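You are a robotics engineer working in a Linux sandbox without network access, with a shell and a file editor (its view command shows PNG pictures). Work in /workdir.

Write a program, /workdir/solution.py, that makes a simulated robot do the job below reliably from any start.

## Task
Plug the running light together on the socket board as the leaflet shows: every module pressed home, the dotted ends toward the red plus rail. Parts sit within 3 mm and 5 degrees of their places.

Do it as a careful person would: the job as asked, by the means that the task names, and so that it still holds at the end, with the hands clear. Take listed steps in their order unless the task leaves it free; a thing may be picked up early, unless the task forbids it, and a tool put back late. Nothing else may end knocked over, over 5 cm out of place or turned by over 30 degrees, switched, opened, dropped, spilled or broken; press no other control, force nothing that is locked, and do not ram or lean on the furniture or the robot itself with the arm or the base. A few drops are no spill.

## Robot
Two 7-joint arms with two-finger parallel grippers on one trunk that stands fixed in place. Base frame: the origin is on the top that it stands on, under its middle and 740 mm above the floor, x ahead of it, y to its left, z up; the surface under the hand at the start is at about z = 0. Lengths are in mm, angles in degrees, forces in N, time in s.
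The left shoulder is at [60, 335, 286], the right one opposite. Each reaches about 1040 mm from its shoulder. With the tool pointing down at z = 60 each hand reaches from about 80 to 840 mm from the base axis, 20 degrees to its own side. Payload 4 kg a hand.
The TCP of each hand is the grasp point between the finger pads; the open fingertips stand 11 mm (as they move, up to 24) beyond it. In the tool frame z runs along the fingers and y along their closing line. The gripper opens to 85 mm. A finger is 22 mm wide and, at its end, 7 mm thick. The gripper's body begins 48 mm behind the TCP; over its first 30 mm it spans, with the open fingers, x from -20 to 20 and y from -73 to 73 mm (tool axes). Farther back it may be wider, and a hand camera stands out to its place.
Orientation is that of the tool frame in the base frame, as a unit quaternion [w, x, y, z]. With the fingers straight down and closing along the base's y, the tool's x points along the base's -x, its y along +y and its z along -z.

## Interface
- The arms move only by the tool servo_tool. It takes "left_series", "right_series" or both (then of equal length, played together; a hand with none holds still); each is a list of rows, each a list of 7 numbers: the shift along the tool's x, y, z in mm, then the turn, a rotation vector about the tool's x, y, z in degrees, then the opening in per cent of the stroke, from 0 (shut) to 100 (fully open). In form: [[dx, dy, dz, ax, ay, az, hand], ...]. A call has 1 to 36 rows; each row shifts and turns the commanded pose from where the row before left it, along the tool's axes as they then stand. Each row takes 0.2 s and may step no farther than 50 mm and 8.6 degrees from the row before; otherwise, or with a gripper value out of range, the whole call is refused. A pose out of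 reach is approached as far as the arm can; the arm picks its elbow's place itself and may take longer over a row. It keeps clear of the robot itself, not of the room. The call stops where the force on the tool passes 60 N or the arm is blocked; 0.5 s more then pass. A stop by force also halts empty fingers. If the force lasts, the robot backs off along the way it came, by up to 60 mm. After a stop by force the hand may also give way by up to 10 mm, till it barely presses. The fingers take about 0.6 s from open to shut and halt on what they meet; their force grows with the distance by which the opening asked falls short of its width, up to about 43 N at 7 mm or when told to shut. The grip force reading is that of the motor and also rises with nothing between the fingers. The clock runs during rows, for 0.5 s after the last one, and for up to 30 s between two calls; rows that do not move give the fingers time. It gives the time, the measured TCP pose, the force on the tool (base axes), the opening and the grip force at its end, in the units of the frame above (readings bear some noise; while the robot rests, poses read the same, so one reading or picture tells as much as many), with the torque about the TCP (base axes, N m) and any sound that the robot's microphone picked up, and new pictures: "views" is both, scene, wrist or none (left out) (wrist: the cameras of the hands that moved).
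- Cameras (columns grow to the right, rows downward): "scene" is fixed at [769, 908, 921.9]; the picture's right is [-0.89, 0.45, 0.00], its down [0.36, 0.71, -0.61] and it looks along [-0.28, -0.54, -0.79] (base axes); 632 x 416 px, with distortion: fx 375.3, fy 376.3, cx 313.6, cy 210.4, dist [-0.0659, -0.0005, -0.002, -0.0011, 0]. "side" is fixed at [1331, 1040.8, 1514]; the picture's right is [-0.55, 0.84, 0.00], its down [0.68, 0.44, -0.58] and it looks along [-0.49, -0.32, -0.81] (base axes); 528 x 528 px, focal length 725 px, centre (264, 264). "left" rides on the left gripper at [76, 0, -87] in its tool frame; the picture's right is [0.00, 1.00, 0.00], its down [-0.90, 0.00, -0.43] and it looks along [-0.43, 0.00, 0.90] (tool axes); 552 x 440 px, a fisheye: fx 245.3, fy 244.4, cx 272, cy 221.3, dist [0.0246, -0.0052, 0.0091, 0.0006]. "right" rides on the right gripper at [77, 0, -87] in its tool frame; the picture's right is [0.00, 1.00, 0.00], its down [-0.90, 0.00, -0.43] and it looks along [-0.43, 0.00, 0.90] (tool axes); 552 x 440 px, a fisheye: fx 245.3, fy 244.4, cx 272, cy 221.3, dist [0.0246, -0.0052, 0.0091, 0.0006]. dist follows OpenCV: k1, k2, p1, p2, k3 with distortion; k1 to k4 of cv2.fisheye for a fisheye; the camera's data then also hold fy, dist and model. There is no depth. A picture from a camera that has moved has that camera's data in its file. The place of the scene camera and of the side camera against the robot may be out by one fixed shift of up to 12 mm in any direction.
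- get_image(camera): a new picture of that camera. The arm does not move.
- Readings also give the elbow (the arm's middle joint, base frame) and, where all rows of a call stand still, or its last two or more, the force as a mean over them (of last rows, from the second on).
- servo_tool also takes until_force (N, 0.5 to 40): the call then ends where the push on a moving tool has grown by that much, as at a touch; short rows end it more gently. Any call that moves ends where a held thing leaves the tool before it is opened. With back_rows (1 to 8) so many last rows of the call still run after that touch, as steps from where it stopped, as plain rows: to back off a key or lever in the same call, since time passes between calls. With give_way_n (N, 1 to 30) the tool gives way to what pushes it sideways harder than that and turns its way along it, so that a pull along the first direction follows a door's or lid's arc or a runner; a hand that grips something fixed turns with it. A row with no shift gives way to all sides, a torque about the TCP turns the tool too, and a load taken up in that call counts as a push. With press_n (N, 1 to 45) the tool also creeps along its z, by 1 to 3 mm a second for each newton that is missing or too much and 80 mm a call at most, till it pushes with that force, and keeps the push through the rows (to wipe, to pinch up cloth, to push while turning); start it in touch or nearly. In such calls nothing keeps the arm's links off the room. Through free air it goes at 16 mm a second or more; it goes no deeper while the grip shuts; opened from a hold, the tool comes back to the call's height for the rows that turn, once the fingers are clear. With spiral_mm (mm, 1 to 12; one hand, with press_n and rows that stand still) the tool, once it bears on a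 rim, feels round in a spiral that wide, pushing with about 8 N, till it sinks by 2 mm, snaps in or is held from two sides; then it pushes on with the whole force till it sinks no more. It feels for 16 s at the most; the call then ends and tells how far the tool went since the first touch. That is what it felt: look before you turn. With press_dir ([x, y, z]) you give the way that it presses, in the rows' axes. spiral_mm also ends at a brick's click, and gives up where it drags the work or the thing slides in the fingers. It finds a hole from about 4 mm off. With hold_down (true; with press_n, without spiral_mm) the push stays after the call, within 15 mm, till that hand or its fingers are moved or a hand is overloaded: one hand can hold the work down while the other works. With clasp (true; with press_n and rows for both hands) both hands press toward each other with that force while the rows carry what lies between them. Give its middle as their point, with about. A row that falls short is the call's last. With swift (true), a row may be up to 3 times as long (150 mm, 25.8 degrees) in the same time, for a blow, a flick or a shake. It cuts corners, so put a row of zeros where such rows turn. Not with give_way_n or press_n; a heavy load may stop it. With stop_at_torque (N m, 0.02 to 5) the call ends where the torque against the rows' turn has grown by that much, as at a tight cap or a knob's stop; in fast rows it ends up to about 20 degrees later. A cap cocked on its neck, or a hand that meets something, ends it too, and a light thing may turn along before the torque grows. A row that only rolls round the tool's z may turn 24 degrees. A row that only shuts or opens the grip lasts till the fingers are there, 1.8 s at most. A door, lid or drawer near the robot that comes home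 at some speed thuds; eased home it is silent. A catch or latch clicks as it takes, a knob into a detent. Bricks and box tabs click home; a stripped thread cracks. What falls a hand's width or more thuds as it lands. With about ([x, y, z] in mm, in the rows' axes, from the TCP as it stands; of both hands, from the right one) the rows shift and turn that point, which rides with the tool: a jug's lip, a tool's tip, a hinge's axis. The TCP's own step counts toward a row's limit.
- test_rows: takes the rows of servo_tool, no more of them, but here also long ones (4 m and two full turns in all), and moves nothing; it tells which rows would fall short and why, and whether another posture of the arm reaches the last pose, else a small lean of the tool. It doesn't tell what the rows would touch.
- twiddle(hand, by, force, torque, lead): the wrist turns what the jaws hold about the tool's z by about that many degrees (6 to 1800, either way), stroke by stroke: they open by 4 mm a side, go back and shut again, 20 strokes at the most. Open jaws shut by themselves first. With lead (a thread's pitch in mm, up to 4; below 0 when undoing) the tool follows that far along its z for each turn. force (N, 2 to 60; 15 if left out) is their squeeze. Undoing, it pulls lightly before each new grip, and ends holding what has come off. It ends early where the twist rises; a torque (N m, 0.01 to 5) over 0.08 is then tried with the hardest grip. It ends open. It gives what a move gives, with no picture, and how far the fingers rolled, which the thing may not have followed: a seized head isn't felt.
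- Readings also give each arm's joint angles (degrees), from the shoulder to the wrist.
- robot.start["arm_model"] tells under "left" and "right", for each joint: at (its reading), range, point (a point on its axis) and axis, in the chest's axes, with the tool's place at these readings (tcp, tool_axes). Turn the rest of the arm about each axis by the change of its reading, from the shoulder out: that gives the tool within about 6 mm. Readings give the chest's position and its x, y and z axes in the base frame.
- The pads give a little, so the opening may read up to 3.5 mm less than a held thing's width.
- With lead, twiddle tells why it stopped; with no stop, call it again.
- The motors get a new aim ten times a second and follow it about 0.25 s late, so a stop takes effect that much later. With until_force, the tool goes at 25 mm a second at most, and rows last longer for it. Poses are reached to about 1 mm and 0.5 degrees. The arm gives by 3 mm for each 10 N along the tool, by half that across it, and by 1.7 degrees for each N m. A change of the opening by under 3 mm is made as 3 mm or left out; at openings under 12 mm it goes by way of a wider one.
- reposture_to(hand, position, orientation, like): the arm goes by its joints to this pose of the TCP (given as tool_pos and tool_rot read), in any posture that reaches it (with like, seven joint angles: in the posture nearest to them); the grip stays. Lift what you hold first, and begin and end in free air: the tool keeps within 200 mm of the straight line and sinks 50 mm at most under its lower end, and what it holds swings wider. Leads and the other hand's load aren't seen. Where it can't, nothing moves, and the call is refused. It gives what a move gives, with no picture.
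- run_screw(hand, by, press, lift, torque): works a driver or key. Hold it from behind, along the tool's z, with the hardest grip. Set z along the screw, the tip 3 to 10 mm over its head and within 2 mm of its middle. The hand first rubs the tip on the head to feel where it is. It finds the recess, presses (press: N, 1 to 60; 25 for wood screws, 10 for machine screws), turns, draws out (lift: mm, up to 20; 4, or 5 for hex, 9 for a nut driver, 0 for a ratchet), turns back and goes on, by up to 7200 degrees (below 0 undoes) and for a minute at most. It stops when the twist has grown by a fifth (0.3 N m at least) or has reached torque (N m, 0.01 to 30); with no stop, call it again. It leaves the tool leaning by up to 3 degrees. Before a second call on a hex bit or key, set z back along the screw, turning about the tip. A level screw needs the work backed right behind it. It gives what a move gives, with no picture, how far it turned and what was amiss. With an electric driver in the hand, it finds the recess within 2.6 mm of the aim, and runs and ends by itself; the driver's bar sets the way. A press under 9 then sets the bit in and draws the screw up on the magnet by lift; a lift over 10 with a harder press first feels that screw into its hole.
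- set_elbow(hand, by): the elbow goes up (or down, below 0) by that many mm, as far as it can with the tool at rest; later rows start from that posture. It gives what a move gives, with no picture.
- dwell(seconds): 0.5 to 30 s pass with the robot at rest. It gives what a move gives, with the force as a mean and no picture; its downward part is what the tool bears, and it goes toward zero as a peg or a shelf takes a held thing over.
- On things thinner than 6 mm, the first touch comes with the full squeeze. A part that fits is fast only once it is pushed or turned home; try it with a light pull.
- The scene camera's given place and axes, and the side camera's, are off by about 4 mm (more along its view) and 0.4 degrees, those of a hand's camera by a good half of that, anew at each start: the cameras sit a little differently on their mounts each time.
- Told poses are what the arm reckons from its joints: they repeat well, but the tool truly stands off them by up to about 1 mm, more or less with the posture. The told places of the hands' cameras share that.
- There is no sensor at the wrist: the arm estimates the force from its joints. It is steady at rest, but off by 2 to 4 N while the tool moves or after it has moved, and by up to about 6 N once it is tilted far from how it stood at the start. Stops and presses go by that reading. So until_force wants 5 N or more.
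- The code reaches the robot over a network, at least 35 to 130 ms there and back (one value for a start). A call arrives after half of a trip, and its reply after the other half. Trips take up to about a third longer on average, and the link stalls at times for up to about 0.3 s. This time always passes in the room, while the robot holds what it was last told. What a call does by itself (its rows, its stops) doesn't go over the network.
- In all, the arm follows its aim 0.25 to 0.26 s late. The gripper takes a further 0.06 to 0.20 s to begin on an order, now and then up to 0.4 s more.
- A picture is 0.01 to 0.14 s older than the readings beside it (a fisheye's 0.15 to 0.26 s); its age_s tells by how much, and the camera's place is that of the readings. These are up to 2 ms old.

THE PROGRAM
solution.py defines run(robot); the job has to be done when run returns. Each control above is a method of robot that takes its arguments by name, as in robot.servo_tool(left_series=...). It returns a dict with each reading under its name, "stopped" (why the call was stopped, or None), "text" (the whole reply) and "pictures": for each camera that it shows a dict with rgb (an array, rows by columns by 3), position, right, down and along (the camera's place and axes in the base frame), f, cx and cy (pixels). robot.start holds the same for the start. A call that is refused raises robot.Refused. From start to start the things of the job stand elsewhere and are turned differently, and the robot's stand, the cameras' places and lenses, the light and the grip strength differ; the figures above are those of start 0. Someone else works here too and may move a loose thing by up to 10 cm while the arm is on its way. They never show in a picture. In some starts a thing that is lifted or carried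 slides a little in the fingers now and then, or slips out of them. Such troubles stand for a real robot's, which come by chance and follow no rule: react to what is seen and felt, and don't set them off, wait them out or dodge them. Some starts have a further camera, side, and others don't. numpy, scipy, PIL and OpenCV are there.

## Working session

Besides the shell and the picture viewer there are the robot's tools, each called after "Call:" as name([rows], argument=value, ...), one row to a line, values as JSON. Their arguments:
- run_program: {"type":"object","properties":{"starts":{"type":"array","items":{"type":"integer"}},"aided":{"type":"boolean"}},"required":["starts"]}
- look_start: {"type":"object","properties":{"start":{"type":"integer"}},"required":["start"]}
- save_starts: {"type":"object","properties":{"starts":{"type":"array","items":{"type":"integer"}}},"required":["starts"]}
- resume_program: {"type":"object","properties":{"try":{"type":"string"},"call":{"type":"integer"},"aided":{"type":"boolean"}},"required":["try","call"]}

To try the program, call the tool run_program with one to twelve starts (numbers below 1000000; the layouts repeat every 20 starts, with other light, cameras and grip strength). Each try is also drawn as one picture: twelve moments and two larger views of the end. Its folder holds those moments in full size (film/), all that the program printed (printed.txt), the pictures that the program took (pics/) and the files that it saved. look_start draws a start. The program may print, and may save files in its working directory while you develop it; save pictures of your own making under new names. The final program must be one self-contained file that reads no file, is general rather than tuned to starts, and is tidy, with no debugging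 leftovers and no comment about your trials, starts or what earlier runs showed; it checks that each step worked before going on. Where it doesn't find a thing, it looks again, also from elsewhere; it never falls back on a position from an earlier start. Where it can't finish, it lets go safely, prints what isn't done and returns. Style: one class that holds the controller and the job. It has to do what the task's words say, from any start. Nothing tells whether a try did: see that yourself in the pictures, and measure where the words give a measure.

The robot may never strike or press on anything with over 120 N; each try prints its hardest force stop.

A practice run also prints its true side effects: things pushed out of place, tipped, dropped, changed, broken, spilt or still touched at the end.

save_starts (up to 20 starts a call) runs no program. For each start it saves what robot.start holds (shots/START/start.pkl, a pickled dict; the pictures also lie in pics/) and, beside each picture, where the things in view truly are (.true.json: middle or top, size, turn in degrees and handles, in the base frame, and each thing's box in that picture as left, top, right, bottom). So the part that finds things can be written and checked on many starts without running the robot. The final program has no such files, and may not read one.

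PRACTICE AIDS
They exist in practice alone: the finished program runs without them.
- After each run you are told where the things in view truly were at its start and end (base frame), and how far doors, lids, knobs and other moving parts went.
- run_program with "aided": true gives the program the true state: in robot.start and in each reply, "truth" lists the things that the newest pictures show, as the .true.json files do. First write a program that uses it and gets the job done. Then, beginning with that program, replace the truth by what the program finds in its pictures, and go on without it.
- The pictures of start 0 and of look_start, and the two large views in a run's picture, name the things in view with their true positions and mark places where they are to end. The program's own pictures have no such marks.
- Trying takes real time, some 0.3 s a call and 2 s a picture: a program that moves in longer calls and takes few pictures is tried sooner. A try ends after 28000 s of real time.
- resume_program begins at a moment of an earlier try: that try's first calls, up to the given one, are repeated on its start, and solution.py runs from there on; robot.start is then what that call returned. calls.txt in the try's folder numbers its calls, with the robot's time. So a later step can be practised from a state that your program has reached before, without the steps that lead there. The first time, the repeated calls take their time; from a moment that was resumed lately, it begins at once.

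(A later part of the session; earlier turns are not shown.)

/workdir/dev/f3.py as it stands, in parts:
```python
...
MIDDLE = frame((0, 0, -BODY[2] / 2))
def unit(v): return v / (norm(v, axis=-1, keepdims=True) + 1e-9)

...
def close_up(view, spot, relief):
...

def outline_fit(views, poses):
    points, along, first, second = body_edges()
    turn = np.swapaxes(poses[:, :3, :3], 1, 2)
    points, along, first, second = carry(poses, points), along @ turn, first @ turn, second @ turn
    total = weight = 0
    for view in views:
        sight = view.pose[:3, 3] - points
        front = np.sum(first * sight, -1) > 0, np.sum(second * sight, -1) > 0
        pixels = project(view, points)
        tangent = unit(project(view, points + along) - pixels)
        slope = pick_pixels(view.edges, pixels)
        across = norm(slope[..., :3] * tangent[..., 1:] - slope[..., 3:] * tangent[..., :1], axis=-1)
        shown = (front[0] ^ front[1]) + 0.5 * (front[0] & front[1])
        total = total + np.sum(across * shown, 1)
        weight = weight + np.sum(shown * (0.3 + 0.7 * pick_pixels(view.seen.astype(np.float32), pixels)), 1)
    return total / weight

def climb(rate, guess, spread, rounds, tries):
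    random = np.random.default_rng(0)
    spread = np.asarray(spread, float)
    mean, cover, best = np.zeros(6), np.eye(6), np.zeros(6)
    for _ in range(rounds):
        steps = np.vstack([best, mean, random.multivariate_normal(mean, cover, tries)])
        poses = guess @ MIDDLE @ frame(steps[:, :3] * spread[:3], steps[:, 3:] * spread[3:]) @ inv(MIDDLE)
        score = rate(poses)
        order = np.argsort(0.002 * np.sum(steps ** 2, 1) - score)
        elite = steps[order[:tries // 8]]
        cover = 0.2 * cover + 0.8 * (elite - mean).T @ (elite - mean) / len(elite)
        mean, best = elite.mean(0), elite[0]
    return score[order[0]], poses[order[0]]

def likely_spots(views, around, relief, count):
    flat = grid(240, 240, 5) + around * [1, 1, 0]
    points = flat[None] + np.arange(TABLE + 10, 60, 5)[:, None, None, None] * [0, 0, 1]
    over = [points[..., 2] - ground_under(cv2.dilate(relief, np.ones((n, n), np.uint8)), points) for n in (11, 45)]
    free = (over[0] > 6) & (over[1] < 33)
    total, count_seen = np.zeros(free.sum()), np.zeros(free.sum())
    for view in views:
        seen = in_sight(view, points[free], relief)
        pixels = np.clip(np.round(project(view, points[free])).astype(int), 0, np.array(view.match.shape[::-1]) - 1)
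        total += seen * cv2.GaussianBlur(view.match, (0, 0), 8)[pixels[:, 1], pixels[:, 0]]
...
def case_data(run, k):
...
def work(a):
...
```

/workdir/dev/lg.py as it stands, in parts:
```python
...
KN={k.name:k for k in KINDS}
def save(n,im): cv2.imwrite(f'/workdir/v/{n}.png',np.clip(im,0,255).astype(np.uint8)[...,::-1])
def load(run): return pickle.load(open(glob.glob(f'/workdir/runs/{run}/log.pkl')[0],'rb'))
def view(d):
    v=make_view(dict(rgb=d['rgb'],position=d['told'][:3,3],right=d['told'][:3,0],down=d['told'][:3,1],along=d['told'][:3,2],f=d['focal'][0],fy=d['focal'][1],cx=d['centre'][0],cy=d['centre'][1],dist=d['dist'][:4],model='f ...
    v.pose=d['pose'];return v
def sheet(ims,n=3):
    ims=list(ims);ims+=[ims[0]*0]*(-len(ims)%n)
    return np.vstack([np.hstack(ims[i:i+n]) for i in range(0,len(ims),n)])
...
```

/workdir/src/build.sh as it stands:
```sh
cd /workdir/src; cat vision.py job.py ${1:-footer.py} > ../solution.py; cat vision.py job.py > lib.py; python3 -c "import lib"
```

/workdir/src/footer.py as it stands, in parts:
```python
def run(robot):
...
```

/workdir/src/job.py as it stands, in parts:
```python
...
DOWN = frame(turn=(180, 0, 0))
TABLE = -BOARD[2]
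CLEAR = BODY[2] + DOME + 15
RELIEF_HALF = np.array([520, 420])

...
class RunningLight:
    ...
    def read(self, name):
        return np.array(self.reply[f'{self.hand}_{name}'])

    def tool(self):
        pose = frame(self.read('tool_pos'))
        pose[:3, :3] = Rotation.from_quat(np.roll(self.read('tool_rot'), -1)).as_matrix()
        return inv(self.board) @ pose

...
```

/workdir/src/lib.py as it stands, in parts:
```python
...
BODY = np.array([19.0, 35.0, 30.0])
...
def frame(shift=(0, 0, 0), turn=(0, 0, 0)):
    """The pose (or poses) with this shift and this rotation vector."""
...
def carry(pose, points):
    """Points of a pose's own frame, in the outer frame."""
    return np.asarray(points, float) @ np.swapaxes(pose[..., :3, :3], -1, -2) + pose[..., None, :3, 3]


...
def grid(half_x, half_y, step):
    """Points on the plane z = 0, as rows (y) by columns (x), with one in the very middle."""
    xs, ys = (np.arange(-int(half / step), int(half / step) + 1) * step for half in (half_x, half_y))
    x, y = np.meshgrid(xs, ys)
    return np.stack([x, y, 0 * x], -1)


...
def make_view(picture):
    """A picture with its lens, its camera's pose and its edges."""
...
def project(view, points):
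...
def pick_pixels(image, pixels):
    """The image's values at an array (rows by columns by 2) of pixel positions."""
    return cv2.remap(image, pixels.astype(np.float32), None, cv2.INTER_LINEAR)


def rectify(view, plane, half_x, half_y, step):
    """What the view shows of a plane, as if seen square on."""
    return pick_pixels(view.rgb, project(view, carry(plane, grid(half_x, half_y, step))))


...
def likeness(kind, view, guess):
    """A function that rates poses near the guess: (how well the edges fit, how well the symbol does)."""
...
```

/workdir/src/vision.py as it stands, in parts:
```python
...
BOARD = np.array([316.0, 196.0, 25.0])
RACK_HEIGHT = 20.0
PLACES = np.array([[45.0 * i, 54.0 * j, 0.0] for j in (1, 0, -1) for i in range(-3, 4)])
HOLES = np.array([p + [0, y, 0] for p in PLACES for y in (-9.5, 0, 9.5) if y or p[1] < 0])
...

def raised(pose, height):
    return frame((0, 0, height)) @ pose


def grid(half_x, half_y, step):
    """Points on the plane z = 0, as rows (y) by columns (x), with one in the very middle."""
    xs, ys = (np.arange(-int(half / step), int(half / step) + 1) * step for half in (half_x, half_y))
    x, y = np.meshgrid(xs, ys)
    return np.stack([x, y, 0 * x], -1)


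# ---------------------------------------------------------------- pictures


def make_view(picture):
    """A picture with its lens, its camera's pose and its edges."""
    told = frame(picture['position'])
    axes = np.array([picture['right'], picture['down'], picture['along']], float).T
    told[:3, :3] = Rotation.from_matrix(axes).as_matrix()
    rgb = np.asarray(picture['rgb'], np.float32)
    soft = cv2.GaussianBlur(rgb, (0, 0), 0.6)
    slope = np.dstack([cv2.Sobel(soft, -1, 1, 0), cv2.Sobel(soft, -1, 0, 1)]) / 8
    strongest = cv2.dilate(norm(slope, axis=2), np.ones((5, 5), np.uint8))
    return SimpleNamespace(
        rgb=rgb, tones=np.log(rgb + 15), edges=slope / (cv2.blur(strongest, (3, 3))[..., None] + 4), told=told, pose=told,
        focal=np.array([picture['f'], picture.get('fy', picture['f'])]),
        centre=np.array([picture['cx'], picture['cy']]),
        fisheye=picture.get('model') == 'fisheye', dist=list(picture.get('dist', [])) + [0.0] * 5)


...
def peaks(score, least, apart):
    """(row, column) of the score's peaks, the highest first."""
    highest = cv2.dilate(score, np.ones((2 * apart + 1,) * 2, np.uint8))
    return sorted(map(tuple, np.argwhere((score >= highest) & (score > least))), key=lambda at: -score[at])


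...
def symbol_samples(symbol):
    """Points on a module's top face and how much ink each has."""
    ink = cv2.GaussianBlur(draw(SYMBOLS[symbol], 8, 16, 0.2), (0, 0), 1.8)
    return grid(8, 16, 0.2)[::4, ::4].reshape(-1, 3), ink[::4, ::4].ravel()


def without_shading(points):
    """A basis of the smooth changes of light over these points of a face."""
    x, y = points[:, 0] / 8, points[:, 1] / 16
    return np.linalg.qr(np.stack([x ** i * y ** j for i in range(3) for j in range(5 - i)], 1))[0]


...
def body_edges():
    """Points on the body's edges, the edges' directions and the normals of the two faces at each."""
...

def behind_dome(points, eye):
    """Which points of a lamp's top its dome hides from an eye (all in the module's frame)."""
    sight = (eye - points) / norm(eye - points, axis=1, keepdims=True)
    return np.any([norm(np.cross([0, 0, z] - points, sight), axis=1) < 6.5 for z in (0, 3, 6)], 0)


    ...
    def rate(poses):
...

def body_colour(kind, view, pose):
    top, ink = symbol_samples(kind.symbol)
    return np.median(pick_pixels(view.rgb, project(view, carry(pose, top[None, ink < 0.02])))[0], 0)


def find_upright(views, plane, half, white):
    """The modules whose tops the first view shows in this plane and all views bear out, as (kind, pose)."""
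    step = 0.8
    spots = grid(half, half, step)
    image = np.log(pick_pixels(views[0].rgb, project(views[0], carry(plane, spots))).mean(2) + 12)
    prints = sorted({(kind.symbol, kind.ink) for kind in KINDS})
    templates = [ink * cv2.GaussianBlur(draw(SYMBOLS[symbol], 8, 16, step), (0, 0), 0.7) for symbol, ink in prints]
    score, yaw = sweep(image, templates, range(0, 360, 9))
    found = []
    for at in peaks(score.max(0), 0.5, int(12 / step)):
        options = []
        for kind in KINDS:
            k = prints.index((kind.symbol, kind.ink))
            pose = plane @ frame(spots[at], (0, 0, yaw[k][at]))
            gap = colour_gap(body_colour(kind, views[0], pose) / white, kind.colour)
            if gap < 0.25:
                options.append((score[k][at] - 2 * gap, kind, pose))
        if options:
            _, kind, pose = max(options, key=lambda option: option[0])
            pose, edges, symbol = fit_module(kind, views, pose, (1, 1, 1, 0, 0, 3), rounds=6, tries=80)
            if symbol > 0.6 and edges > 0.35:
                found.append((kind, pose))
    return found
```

View /workdir/v/b.png

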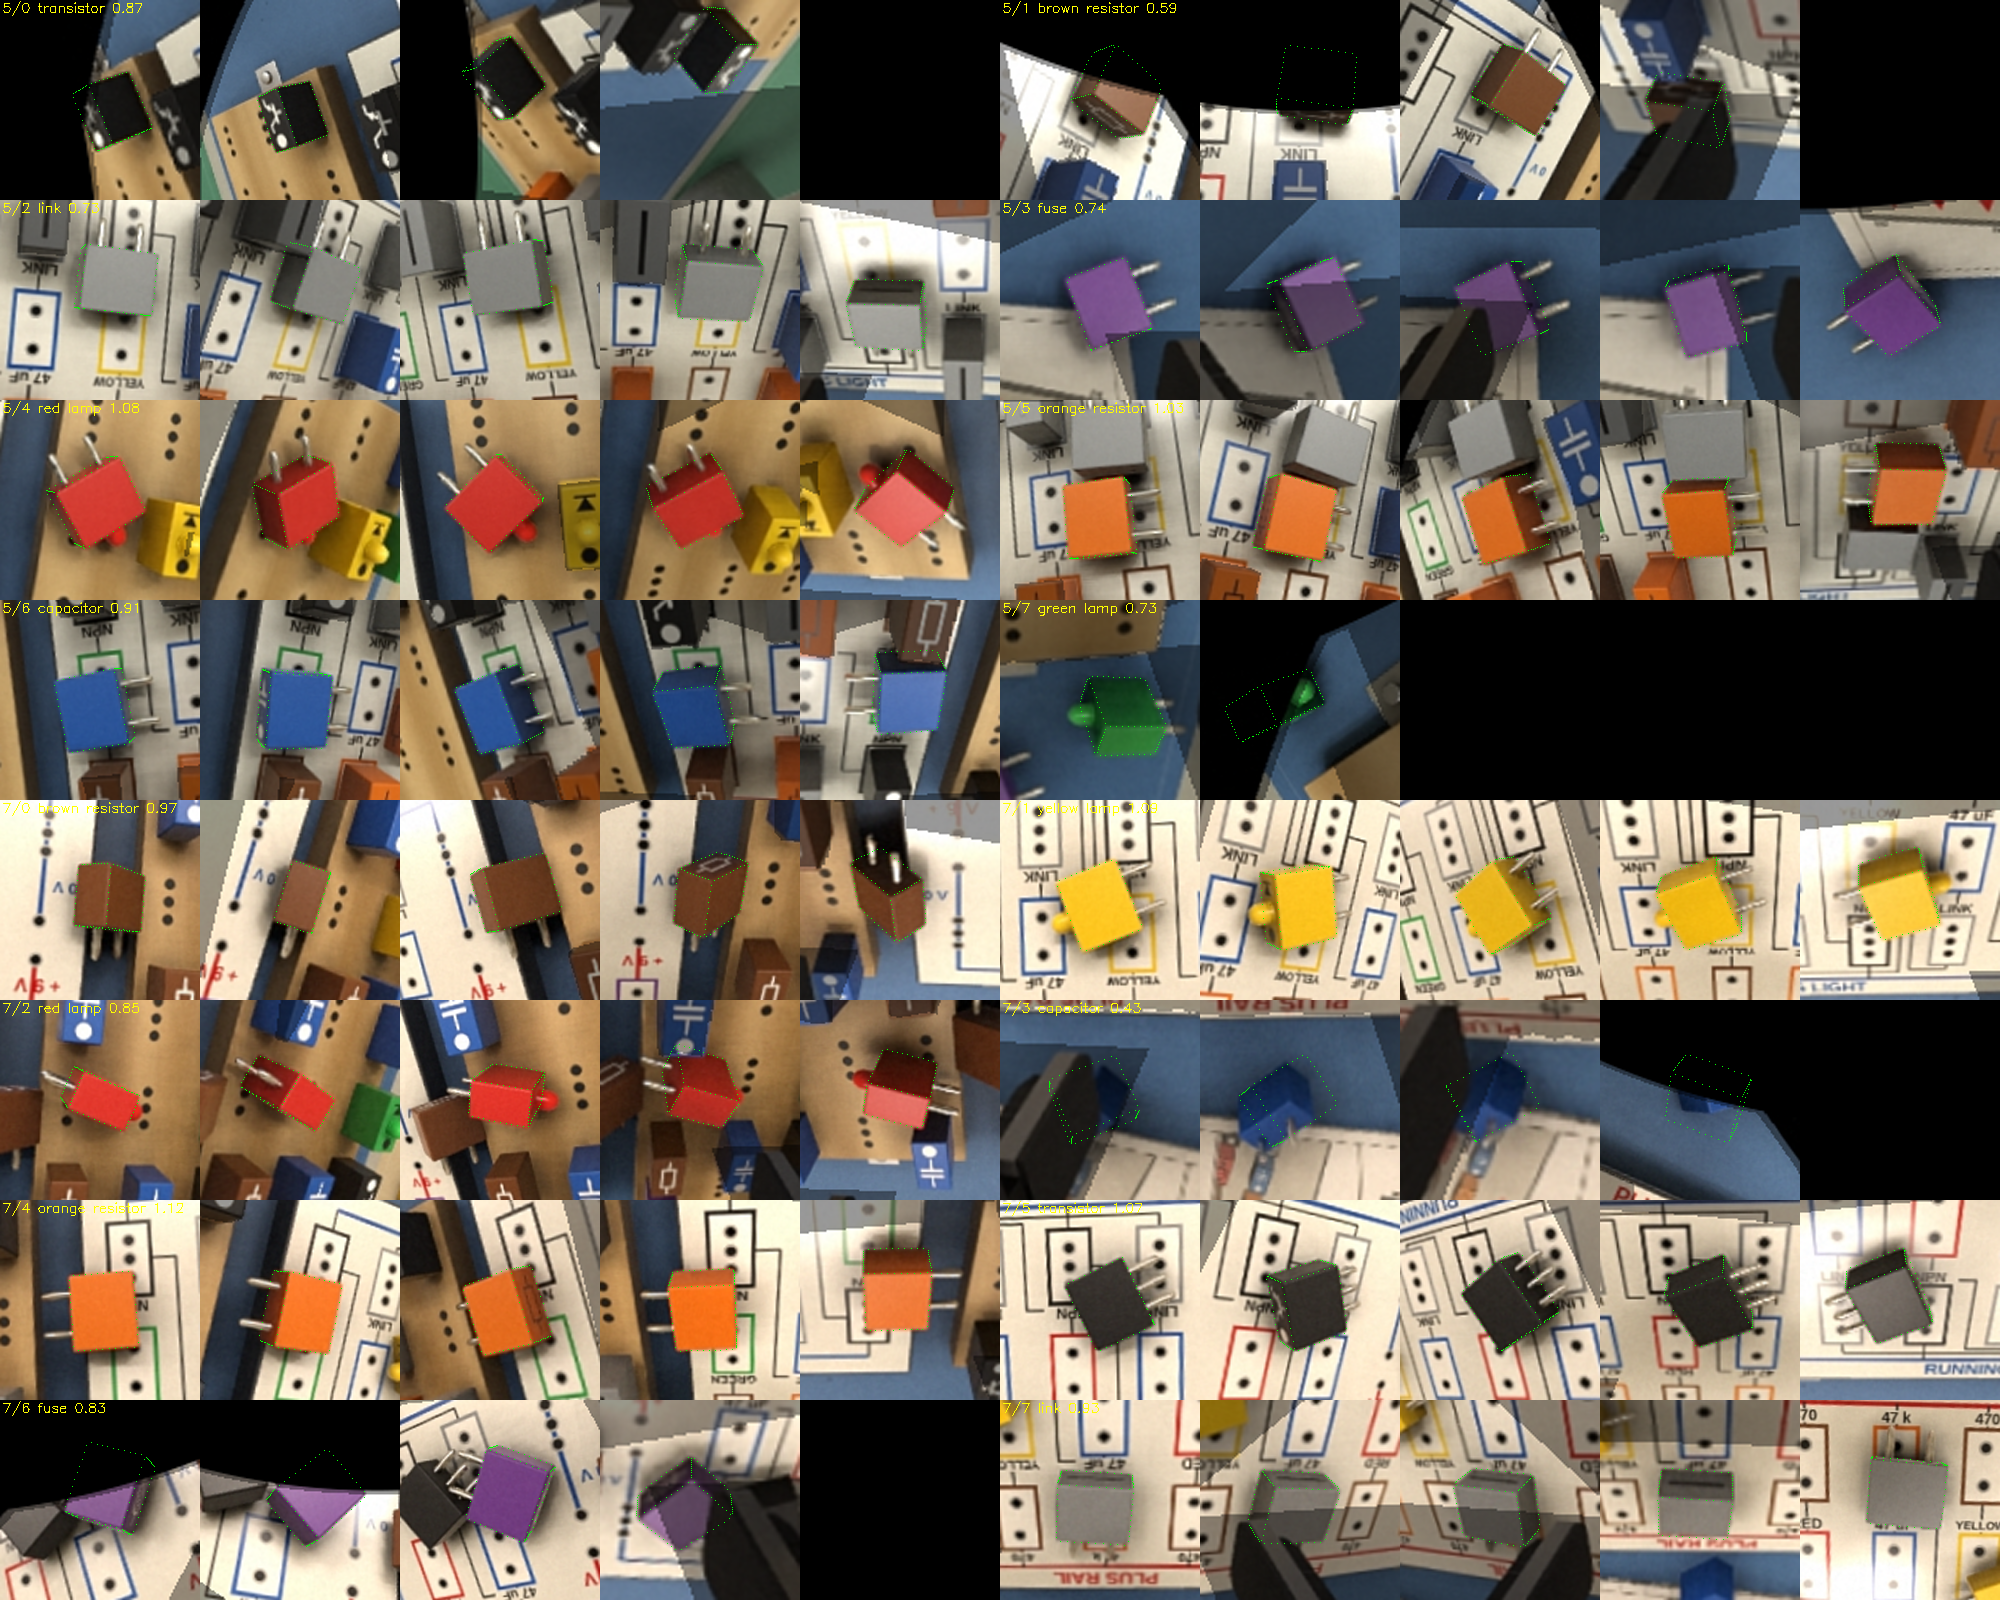

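```bash
cd /workdir/dev; grep -h -B1 TROUBLE ../runs/009_start*/notes.txt | grep -v "met " | cut -c1-140 | head -50; cat > f4.py <<'E'
from f3 import *
import multiprocessing as mp
def pin_fit(view, pose):
    """Sum of the edge strength along the sides of the pins that the view shows, and their number of samples."""
    eye = carry(inv(pose), view.pose[None, :3, 3])[0]
    points = np.array([(0, y, -BODY[2] - z) for y in (-9.5, 9.5) for z in range(2, 13)], float)
    sight = unit(eye - points)
    passing = points + np.arange(1, 50, 1.5)[:, None, None] * sight
    free = ~np.any(np.all(np.abs(passing - MIDDLE[:3, 3]) < BODY / 2 + 0.5, -1), 0)
    aside = 1.8 * unit(np.cross(sight, [0, 0, 1]))
    pixels = project(view, carry(pose, [points + aside, points - aside]))
    normal = unit(pixels[0] - pixels[1])
    slope = pick_pixels(view.edges, pixels)
    across = norm(slope[..., :3] * normal[:, :1] + slope[..., 3:] * normal[:, 1:], axis=-1).min(0)
    weight = free * pick_pixels(view.seen.astype(np.float32), pixels).min(0) * np.hypot(sight[:, 0], sight[:, 1])
    return across @ weight, weight.sum()

def first(a):
    row,pose=work(a); return pose
def second(a):
    (run,k),pose=a
    if pose is None: return None
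    L, c, views, job, relief = case_data(run, k); kind = KN[c['kind']]
    for v in views: v.match=np.zeros(v.rgb.shape[:2],np.float32)
    near=[close_up(v,(pose@MIDDLE)[:3,3],relief) for v in views]
    out=[]
    for t in ((0,0,0),(0,0,180),(0,180,0),(180,0,0)):
        p=pose@MIDDLE@frame(turn=t)@inv(MIDDLE)
        s,w=np.sum([pin_fit(v,p) for v in near],0)
        sy=[likeness(kind,v,p)(p[None])[1][0]*(pick_pixels(v.seen.astype(np.float32),project(v,carry(p,grid(8,16,4)))).mean()>0.6) for v in near]
        sy=[climb(lambda P:likeness(kind,v,p)(P)[1],p,(.7,.7,.7,1,1,1),3,32)[0] if x>0 else 0 for v,x in zip(near,sy)]
        out.append((s/(w+5),max(sy)))
    out=np.array(out)
    print(run[9:],k,kind.name[:6],'pins',out[::2,0],'sym',out[:,1],flush=True)
if __name__=='__main__':
    cv2.setNumThreads(1)
    jobs = [(f'009_start{s}', k) for s in (0,3,5,7,8,11) for k in range(len(load(f'009_start{s}')['cases']))]
    import os,io,contextlib
    if not os.path.exists('loose.pkl'):
        with contextlib.redirect_stdout(io.StringIO()): res=mp.Pool(2).map(work,jobs,1)
        pickle.dump([r[1] for r in res],open('loose.pkl','wb')); save('b', sheet([r[0] for r in res[30:]], 2))
    poses=pickle.load(open('loose.pkl','rb'))
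    for a in zip(jobs,poses): second(a)
E
OMP_NUM_THREADS=1 OPENBLAS_NUM_THREADS=1 python3 f4.py
```

```text
--
--
--
--
321 v51 pick transistor (270, 10) [ 2.22 -2.68 -0.01] 0.28 0.31
321 v51 TROUBLE the transistor is not where it was
--
--
--
--
0 0 link pins [0.1  0.28] sym [0.11 0.12 0.7  0.69]
0 1 capaci pins [0.07 0.27] sym [0.   0.   0.84 0.32]
0 2 yellow pins [0.29 0.1 ] sym [0.88 0.62 0.   0.  ]
0 3 brown  pins [0.01 0.23] sym [0.29 0.29 0.   0.  ]
0 4 orange pins [0.2  0.13] sym [0.23 0.24 0.26 0.29]
0 5 red la pins [0.11 0.32] sym [0.44 0.42 0.53 0.7 ]
0 6 fuse pins [0.15 0.54] sym [0.18 0.18 0.48 0.47]
0 7 transi pins [0.01 0.26] sym [0.35 0.41 0.   0.  ]
3 0 red la pins [0.38 0.06] sym [0.   0.   0.6  0.73]
3 1 capaci pins [0.22 0.13] sym [0.   0.   0.37 0.42]
3 2 transi pins [0.16 0.39] sym [0.29 0.27 0.   0.  ]
3 3 orange pins [0.09 0.38] sym [0.   0.   0.58 0.56]
3 4 fuse pins [0.12 0.37] sym [0.22 0.21 0.   0.  ]
3 5 link pins [0.07 0.32] sym [0.14 0.15 0.67 0.65]
5 0 transi pins [0.09 0.06] sym [0.   0.   0.37 0.9 ]
5 1 brown  pins [0.19 0.11] sym [0.67 0.66 0.   0.  ]
5 2 link pins [0.21 0.16] sym [0.69 0.7  0.44 0.58]
5 3 fuse pins [0.14 0.45] sym [0.17 0.17 0.   0.  ]
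5 4 red la pins [0.25 0.18] sym [0.   0.   0.43 0.46]
5 5 orange pins [0.3  0.21] sym [0.   0.   0.15 0.17]
5 6 capaci pins [0.3  0.06] sym [0.   0.   0.37 0.37]
5 7 green  pins [0.33 0.13] sym [0.48 0.44 0.   0.  ]
7 0 brown  pins [0.11 0.61] sym [0.3  0.3  0.77 0.77]
7 1 yellow pins [0.24 0.15] sym [0.87 0.64 0.36 0.41]
7 2 red la pins [0.18 0.27] sym [0.67 0.58 0.   0.  ]
7 3 capaci pins [0.06 0.09] sym [0. 0. 0. 0.]
7 4 orange pins [0.1  0.44] sym [0.2  0.2  0.64 0.63]
7 5 transi pins [0.27 0.19] sym [0.73 0.29 0.31 0.31]
7 6 fuse pins [0.24 0.11] sym [0.3  0.29 0.   0.  ]
7 7 link pins [0.08 0.23] sym [0.   0.   0.89 0.88]
8 0 fuse pins [0.51 0.15] sym [0.29 0.29 0.16 0.15]
8 1 yellow pins [0.19 0.24] sym [0.65 0.43 0.94 0.56]
8 2 orange pins [0.19 0.03] sym [0.   0.   0.16 0.16]
8 3 link pins [0.09 0.27] sym [0.   0.   0.79 0.79]
8 4 brown  pins [0.46 0.12] sym [0.   0.   0.19 0.2 ]
8 5 capaci pins [0.11 0.21] sym [0. 0. 0. 0.]
8 6 red la pins [0.22 0.16] sym [0.59 0.95 0.   0.  ]
11 0 capaci pins [0.07 0.22] sym [0.36 0.3  0.77 0.37]
11 1 red la pins [0.27 0.11] sym [0.62 0.9  0.   0.  ]
11 2 link pins [0.11 0.05] sym [0.2 0.2 0.  0. ]
11 3 transi pins [0.1  0.49] sym [0.26 0.18 0.38 0.84]
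11 4 orange pins [0.09 0.29] sym [0.25 0.26 0.   0.  ]
11 5 yellow pins [0.26 0.12] sym [0.73 0.54 0.38 0.32]
11 6 brown  pins [0.32 0.07] sym [0.   0.   0.17 0.17]
11 7 fuse pins [0.07 0.41] sym [0.   0.   0.71 0.71]
11 8 green  pins [0.19 0.26] sym [0.65 0.51 0.68 0.42]/workdir/src/lib.py:294: RuntimeWarning: invalid value encountered in divide
  ink /= norm(ink)
```

```bash
cd /workdir/dev; grep -h TROUBLE ../runs/008_start1/notes.txt | cut -c1-250 | head -3; python3 - <<'E'
from lg import *
L=load('009_start0'); B=L['board']
ims=[]
for s,cam in ((0,'scene'),(0,'side')):
    st=pickle.load(open(f'/workdir/shots/{s}/start.pkl','rb'))
    v=make_view(st['pictures'][cam]); v.pose=inv(B)@v.told
    im=rectify(v,frame((0,50,TABLE)),700,400,1.5)[::-1].copy()
    for x in range(-700,701,100): cv2.line(im,(int((x+700)/1.5),0),(int((x+700)/1.5),999),(255,0,0) if x else (255,255,0),1)
    for y in range(-300,451,100): cv2.line(im,(0,int((450-y)/1.5)),(999,int((450-y)/1.5)),(255,0,0) if y else (255,255,0),1)
    ims.append(im); print(v.pose[:3,3])
save('a',np.hstack(ims))
E
```

```text
243 v43 TROUBLE stopped in row 16 (left hand): the held thing left the tool; the commanded pose is now the measured one
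325 v60 TROUBLE the capacitor's pins did not find their holes
449 v78 TROUBLE the red lamp is not where it was
[-495.99 -203.27  896.94]
[-987.12  100.48 1489.04]
```

View /workdir/v/a.png

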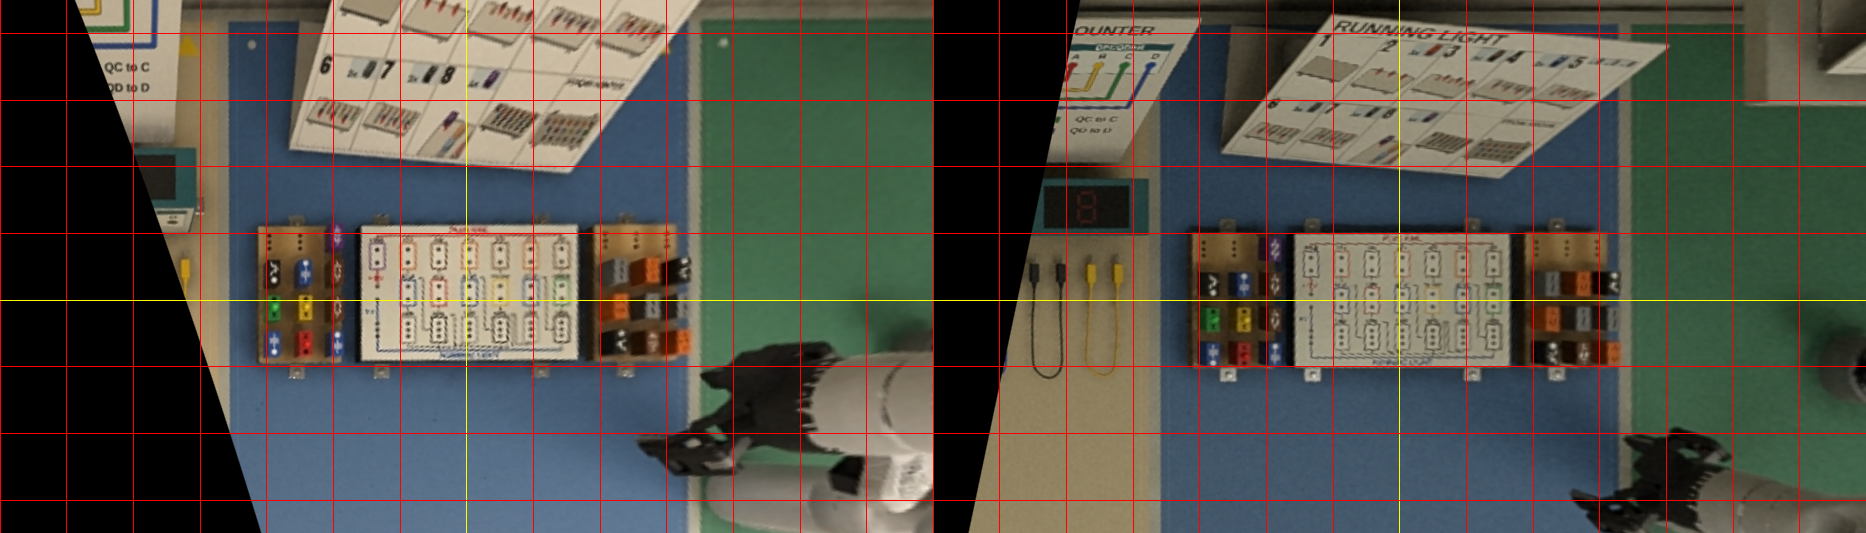

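```bash
cd /workdir/src; mkdir -p old; cp vision.py job.py old/; python3 - <<'E'
s=open('vision.py').read()
s=s.replace("""RACK_HEIGHT = 20.0
""","""TABLE = -BOARD[2]
RACK_TOP = TABLE + 20.0
""")
s=s.replace('''def raised(pose, height):
    return frame((0, 0, height)) @ pose
''','''def raised(pose, height):
    return frame((0, 0, height)) @ pose


def unit(vectors):
    return vectors / (norm(vectors, axis=-1, keepdims=True) + 1e-9)


MIDDLE = frame((0, 0, -BODY[2] / 2))


def middle_of(pose):
    return (pose @ MIDDLE)[..., :3, 3]


def varied(pose, shift=(0, 0, 0), turn=(0, 0, 0)):
    """A module's pose, shifted along its own axes and turned about its body's middle."""
    return pose @ MIDDLE @ frame(shift, turn) @ inv(MIDDLE)
''')
s=s.replace('''    return np.stack([x, y, 0 * x], -1)

''','''    return np.stack([x, y, 0 * x], -1)


# A relief holds the height of all that stands on the table, a cell to the millimetre.
RELIEF_HALF = np.array([520, 420])


def over(relief, points):
    """How far the points stand over the relief."""
    cells = np.clip(np.round(points[..., :2]).astype(int) + RELIEF_HALF, 0, 2 * RELIEF_HALF)
    return points[..., 2] - relief[cells[..., 1], cells[..., 0]]

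''')
s=s.replace('''        rgb=rgb, tones=np.log(rgb + 15), edges=slope / (cv2.blur(strongest, (3, 3))[..., None] + 4), told=told, pose=told,
        focal''','''        rgb=rgb, tones=np.log(rgb + 15), edges=slope / (cv2.blur(strongest, (3, 3))[..., None] + 4),
        seen=np.ones_like(strongest), told=told, pose=told,
        focal''')
a=s.index('def behind_dome'); b=s.index('def body_colour')
s=s[:a]+'''def outline_fit(views, poses):
    """How well the body's edges at each of the poses lie on edges in the views."""
    points, *directions = body_edges()
    points = carry(poses, points)
    along, first, second = (direction @ poses[:, :3, :3].swapaxes(1, 2) for direction in directions)
    total = weight = 0
    for view in views:
        faces = [np.sum(normal * (view.pose[:3, 3] - points), -1) > 0 for normal in (first, second)]
        shown = (faces[0] ^ faces[1]) + 0.5 * (faces[0] & faces[1])
        pixels = project(view, points)
        tangent = unit(project(view, points + along) - pixels)
        slope = pick_pixels(view.edges, pixels)
        across = norm(slope[..., :3] * tangent[..., 1:] - slope[..., 3:] * tangent[..., :1], axis=-1)
        total += np.sum(shown * across, 1)
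        weight += np.sum(shown * (0.3 + 0.7 * pick_pixels(view.seen, pixels)), 1)
    return total / weight


def shown_top(kind, view, pose):
    """Those samples of a module's symbol that the view shows well, or None."""
    eye = carry(inv(pose), view.pose[None, :3, 3])[0]
    top, ink = symbol_samples(kind.symbol)
    shown = pick_pixels(view.seen, project(view, carry(pose, top[None])))[0] > 0.5
    if kind.symbol == 'lamp':
        for height in (0, 3, 6):
            shown &= norm(np.cross([0, 0, height] - top, unit(eye - top)), axis=1) > 6.5
    if eye[2] < 0.3 * norm(eye) or shown.mean() < 0.3 or ink[shown].std() < 0.15:
        return None
    return top[shown], ink[shown]


def symbol_fit(kind, views, poses):
    """How well the kind's symbol at each of the poses matches those views that show the top."""
    scores = []
    for view in views:
        shown = shown_top(kind, view, poses[0])
        if shown:
            top, ink = shown
            smooth = without_shading(top)
            tones = pick_pixels(view.tones, project(view, carry(poses, top))).swapaxes(1, 2)
            tones = tones - tones @ smooth @ smooth.T
            shared = (tones @ unit(ink - smooth @ (ink @ smooth)))[..., None]
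            # Glare can turn the ink from dark to light, so any mix of the colours may show the symbol.
            mix = np.linalg.solve(tones @ tones.swapaxes(1, 2) + 0.6 * np.eye(3), shared)
            scores.append(np.sqrt(np.sum(mix * shared, (1, 2))))
    return np.mean(scores, 0) if scores else np.zeros(len(poses))


def climb(rate, guess, spread, rounds, tries, pull=0.002):
    """The best rated module pose near the guess, as (score, pose).

    spread tells how far it may lie off: along and about the module's own axes.
    """
    random = np.random.default_rng(0)
    mean, cover, best = np.zeros(6), np.eye(6), np.zeros(6)
    for _ in range(rounds):
        steps = np.vstack([best, mean, random.multivariate_normal(mean, cover, tries)])
        poses = varied(guess, *np.hsplit(steps * spread, 2))
        scores = rate(poses)
        order = np.argsort(pull * np.sum(steps ** 2, 1) - scores)
        elite = steps[order[:tries // 8]]
        cover = 0.2 * cover + 0.8 * (elite - mean).T @ (elite - mean) / len(elite)
        mean, best = elite.mean(0), elite[0]
    return scores[order[0]], poses[order[0]]


def fit_module(kind, views, guess, spread, rounds=12, tries=160):
    """The pose near the guess that explains the views best, and how well its edges and its symbol fit."""
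    score, pose = climb(lambda poses: outline_fit(views, poses) + symbol_fit(kind, views, poses),
                        guess, spread, rounds, tries, pull=0.008)
    edges = outline_fit(views, pose[None])[0]
    return SimpleNamespace(pose=pose, score=score, edges=edges, symbol=score - edges)


'''+s[b:]
s=s.replace('''            pose, edges, symbol = fit_module(kind, views, pose, (1, 1, 1, 0, 0, 3), rounds=6, tries=80)
            if symbol > 0.6 and edges > 0.35:
                found.append((kind, pose))
    return found''','''            fit = fit_module(kind, views, pose, (1, 1, 1, 0, 0, 3), rounds=6, tries=80)
            if fit.symbol > 0.6 and fit.edges > 0.35:
                found.append((kind, fit.pose))
    return found


# ---------------------------------------------------------------- a module that may lie any way


def in_sight(view, points, relief):
    """Which points a view from the open hand shows, behind neither its fingers nor the relief."""
    eye, pixels = view.pose[:3, 3], project(view, points)
    sight = unit(points - eye)
    seen = np.all((pixels > 2) & (pixels < np.array(view.seen.shape[::-1]) - 3), -1) & (sight @ view.pose[:3, 2] > 0.45)
    start, way = carry(inv(view.tool), [eye])[0], sight @ view.tool[:3, :3]
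    _, y, z = np.moveaxis(start + way * start[0] / np.maximum(-way[..., :1], 1e-3), -1, 0)
    seen &= (z > 22) | ((np.abs(y) < 35) & (z > -38))
    for distance in range(16, 110, 4):
        seen &= over(relief, points - distance * sight) > 0
    return seen


def ground_colours(views, around, relief):
    """The colours of the board, the racks and the table near a spot, as far as the views show them."""
    colours = []
    for level in (0, RACK_TOP, TABLE):
        points = grid(200, 150, 5) + [*around[:2], level]
        flat = np.abs(over(relief, points)) < 1
        samples = np.vstack([pick_pixels(view.rgb, project(view, points))[flat & in_sight(view, points, relief)]
                             for view in views])
        if len(samples) > 100:
            colours.append(np.median(samples, 0))
    return colours


def colour_table(colour, white, grounds):
    """For each colour of a pixel: how likely it is this colour in shade or glare (1) or something else (-1)."""
    tones = np.log((np.moveaxis(np.indices((64,) * 3), 0, -1) * 4 + 1.5) / white + 0.12)

    def unlikeness(colour, shade_cost, sheens):
        least = np.inf
        for light, (sheen, cost) in itertools.product(1.2 * 0.88 ** np.arange(10), sheens):
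            gap = tones - np.log(((light * colour) ** 2.2 + sheen) ** (1 / 2.2) + 0.12)
            gap -= 0.4 * gap.mean(-1, keepdims=True)
            least = np.minimum(least, np.sum(gap ** 2, -1) + shade_cost * np.log(light) ** 2 + cost)
        return least

    glares = [(glare, 0.1 * glare) for glare in (0, 0.02, 0.05, 0.1, 0.16, 0.24)]
    mirrored = [(share * (ground / white) ** 2.2, 0.004) for ground in grounds for share in (0.03, 0.07)]
    other = np.min([unlikeness(ground / white, 0.03, glares[:3]) for ground in [white, *grounds]], 0)
    return np.tanh((np.minimum(other, 0.045) - unlikeness(colour, 0.004, glares + mirrored)) / 0.015).astype(np.float32)


def colour_match(view, table, known):
    """The view by that table; where known blocks show, the colour proves nothing."""
    match = table[tuple(np.moveaxis(cv2.GaussianBlur(view.rgb, (0, 0), 0.7).astype(int) // 4, -1, 0))]
    match = cv2.morphologyEx(cv2.morphologyEx(match, cv2.MORPH_OPEN, np.ones((3, 3))), cv2.MORPH_CLOSE, np.ones((5, 5)))
    limit = np.ones_like(match)
    for block in known:
        cv2.fillConvexPoly(limit, cv2.convexHull(np.round(project(view, block)).astype(np.int32)), 0)
    return np.minimum(match, cv2.erode(limit, np.ones((3, 3))))


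def likely_spots(views, around, relief):
    """Points just over the relief that show the colour from all sides, the likeliest first."""
    points = grid(240, 240, 5) + np.array([[[[*around[:2], z]]] for z in np.arange(TABLE + 10, 60, 5)])
    near, far = (over(cv2.dilate(relief, np.ones((size, size))), points) for size in (9, 45))
    free = (near > 6) & (far < 33)
    total = count = 0
    for view in views:
        seen = free.copy()
        seen[free] = in_sight(view, points[free], relief)
        blurred = cv2.GaussianBlur(view.match, (0, 0), 8)
        total += seen * np.array([pick_pixels(blurred, project(view, layer)) for layer in points])
        count += seen
    score = np.where(count > 1, total / (count + 1), -1).astype(np.float32)
    return [points[score.argmax(0)[at]][at] for at in peaks(score.max(0), -0.1, 3)]


def close_up(view, spot, relief):
    """A small view of a spot from the same eye, in which all that is hidden is left blank."""
    eye = view.pose[:3, 3]
    along = unit(spot - eye)
    right = unit(np.cross(view.pose[:3, 1], along))
    down = np.cross(along, right)
    points = spot + grid(48, 48, norm(spot - eye) / view.focal[0]) @ [right, down, along]
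    pixels = project(view, points)
    near = make_view(dict(rgb=pick_pixels(view.rgb, pixels), position=eye, right=right, down=down, along=along,
                          f=view.focal[0], cx=len(points) // 2, cy=len(points) // 2))
    near.seen = in_sight(view, points, relief).astype(np.float32)
    near.edges *= near.seen[..., None]
    near.match = cv2.GaussianBlur(near.seen * pick_pixels(view.match, pixels), (0, 0), 2)
    return near


@functools.lru_cache(None)
def body_faces():
    """Points on the body's faces, and their normals, as long as the area (in 1000 mm2) that each stands for."""
    samples = []
    for axis, side in itertools.product(range(3), (-1, 1)):
        normal = side * np.eye(3)[axis] * BODY.prod() / BODY[axis] / 25000
        for shares in itertools.product(np.linspace(-0.4, 0.4, 5), repeat=2):
            samples.append([np.insert(shares, axis, side / 2) * BODY + MIDDLE[:3, 3], normal])
    return np.swapaxes(samples, 0, 1)


def colour_fit(views, poses):
    """How much of the right colour the body covers in the views at each of the poses."""
    points, normals = body_faces()
    points, normals = carry(poses, points), normals @ poses[:, :3, :3].swapaxes(1, 2)
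    total = 0
    for view in views:
        shown = np.maximum(np.sum(normals * unit(view.pose[:3, 3] - points), -1), 0)
        total += np.sum(shown * pick_pixels(view.match, project(view, points)), 1)
    return total / len(views)


def pin_fit(views, pose):
    """How well the views show the two sides of the pins of a module at this pose."""
    points = np.array([(0, y, -BODY[2] - z) for y in (-9.5, 9.5) for z in range(2, 13)])
    total, weight = 0, 5
    for view in views:
        sight = unit(carry(inv(pose), view.pose[None, :3, 3]) - points)
        passing = points + np.arange(1, 50, 1.5)[:, None, None] * sight
        hidden = np.any(np.all(np.abs(passing - MIDDLE[:3, 3]) < BODY / 2 + 0.5, -1), 0)
        aside = np.cross(sight, [0, 0, 1])
        pixels = project(view, carry(pose, [points + 1.8 * unit(aside), points - 1.8 * unit(aside)]))
        normal, slope = unit(pixels[0] - pixels[1]), pick_pixels(view.edges, pixels)
        shown = ~hidden * pick_pixels(view.seen, pixels).min(0) * norm(aside, axis=1)
        total += shown @ norm(slope[..., :3] * normal[:, :1] + slope[..., 3:] * normal[:, 1:], axis=-1).min(0)
        weight += shown.sum()
    return total / weight


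def fit_body(views, spot, relief):
    """The body's pose near a spot, whichever way it lies, as (score, pose)."""
    def sunk(poses):
        return np.maximum(-1 - over(relief, carry(poses, body_faces()[0])).min(1), 0)

    def rough(poses):
        return colour_fit(views, poses) - 0.01 * sunk(poses)

    def fine(poses):
        return 0.5 * colour_fit(views, poses) + outline_fit(views, poses) - 0.02 * sunk(poses)

    _, pose = climb(rough, frame(spot) @ inv(MIDDLE), (5, 5, 5, 30, 30, 30), 5, 100)
    level = frame(middle_of(pose), [(0, 0, yaw) for yaw in range(0, 180, 10)]) @ inv(MIDDLE)
    groups = [varied(level, turn=turn) for turn in ((0, 0, 0), (90, 0, 0), (0, 90, 0))]
    groups += [varied(pose, turn=Rotation.random(200, seed).as_rotvec(degrees=True)) for seed in range(3)]
    fits = sorted((climb(fine, group[rough(group).argmax()], (2.5, 2.5, 2.5, 6, 6, 6), 6, 64) for group in groups),
                  key=lambda fit: -fit[0])
    starts = [fits[1][1], *varied(fits[0][1], turn=[(0, 0, 0), (90, 0, 0), (0, 90, 0)])]
    return max((climb(fine, start, (1.5, 1.5, 1.5, 4, 4, 4), 9, 80) for start in starts), key=lambda fit: fit[0])


def right_way_round(kind, views, pose):
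    """Of the four poses with the same body, the one that the pins, the symbol and a lamp's dome speak for."""
    def evidence(pose):
        symbol = max(climb(functools.partial(symbol_fit, kind, [view]), pose, (0.7, 0.7, 0.7, 1, 1, 1), 3, 32)[0]
                     for view in views)
        dome = np.mean([pick_pixels(view.match, project(view, carry(pose, [[(0, 0, 6)]]))) for view in views])
        return pin_fit(views, pose) + 0.5 * symbol ** 3 + 0.3 * dome * (kind.symbol == 'lamp')

    return max(varied(pose, turn=[(0, 0, 0), (0, 0, 180), (0, 180, 0), (180, 0, 0)]), key=evidence)


def find_stray(kind, views, around, relief, known, white):
    """The likeliest pose of a module of this kind that isn't among the known blocks, as (score, pose)."""
    table = colour_table(kind.colour, white, ground_colours(views, around, relief))
    for view in views:
        view.match = colour_match(view, table, known)
    best = 0, None
    for spot in likely_spots(views, around, relief)[:4]:
        near = [close_up(view, spot, relief) for view in views]
        near = [view for view in near if view.seen.mean() > 0.15]
        if len(near) > 1:
            score, pose = fit_body(near, spot, relief)
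            if score > best[0]:
                best = score, right_way_round(kind, near, pose)
    return best


def find_leaflet(views, relief):
    """The leaflet's foot, where white begins on the table behind the board: (its middle's pose, half its length)."""
    step = 2
    points = grid(400, 90, step) + [0, 190, TABLE]
    tints = []
    for view in views:
        tones = pick_pixels(view.tones, project(view, points))
        tints.append(np.where(in_sight(view, points, relief)[..., None], tones - tones.mean(-1, keepdims=True), np.nan))
    tint = np.ma.median(np.ma.masked_invalid(tints), 0)
    return tint, points''')
open('vision.py','w').write(s)
E
sed -n '/^def find_leaflet/,$p' vision.py | head -3
```

```text
def find_leaflet(views, relief):
    """The leaflet's foot, where white begins on the table behind the board: (its middle's pose, half its length)."""
    step = 2
```

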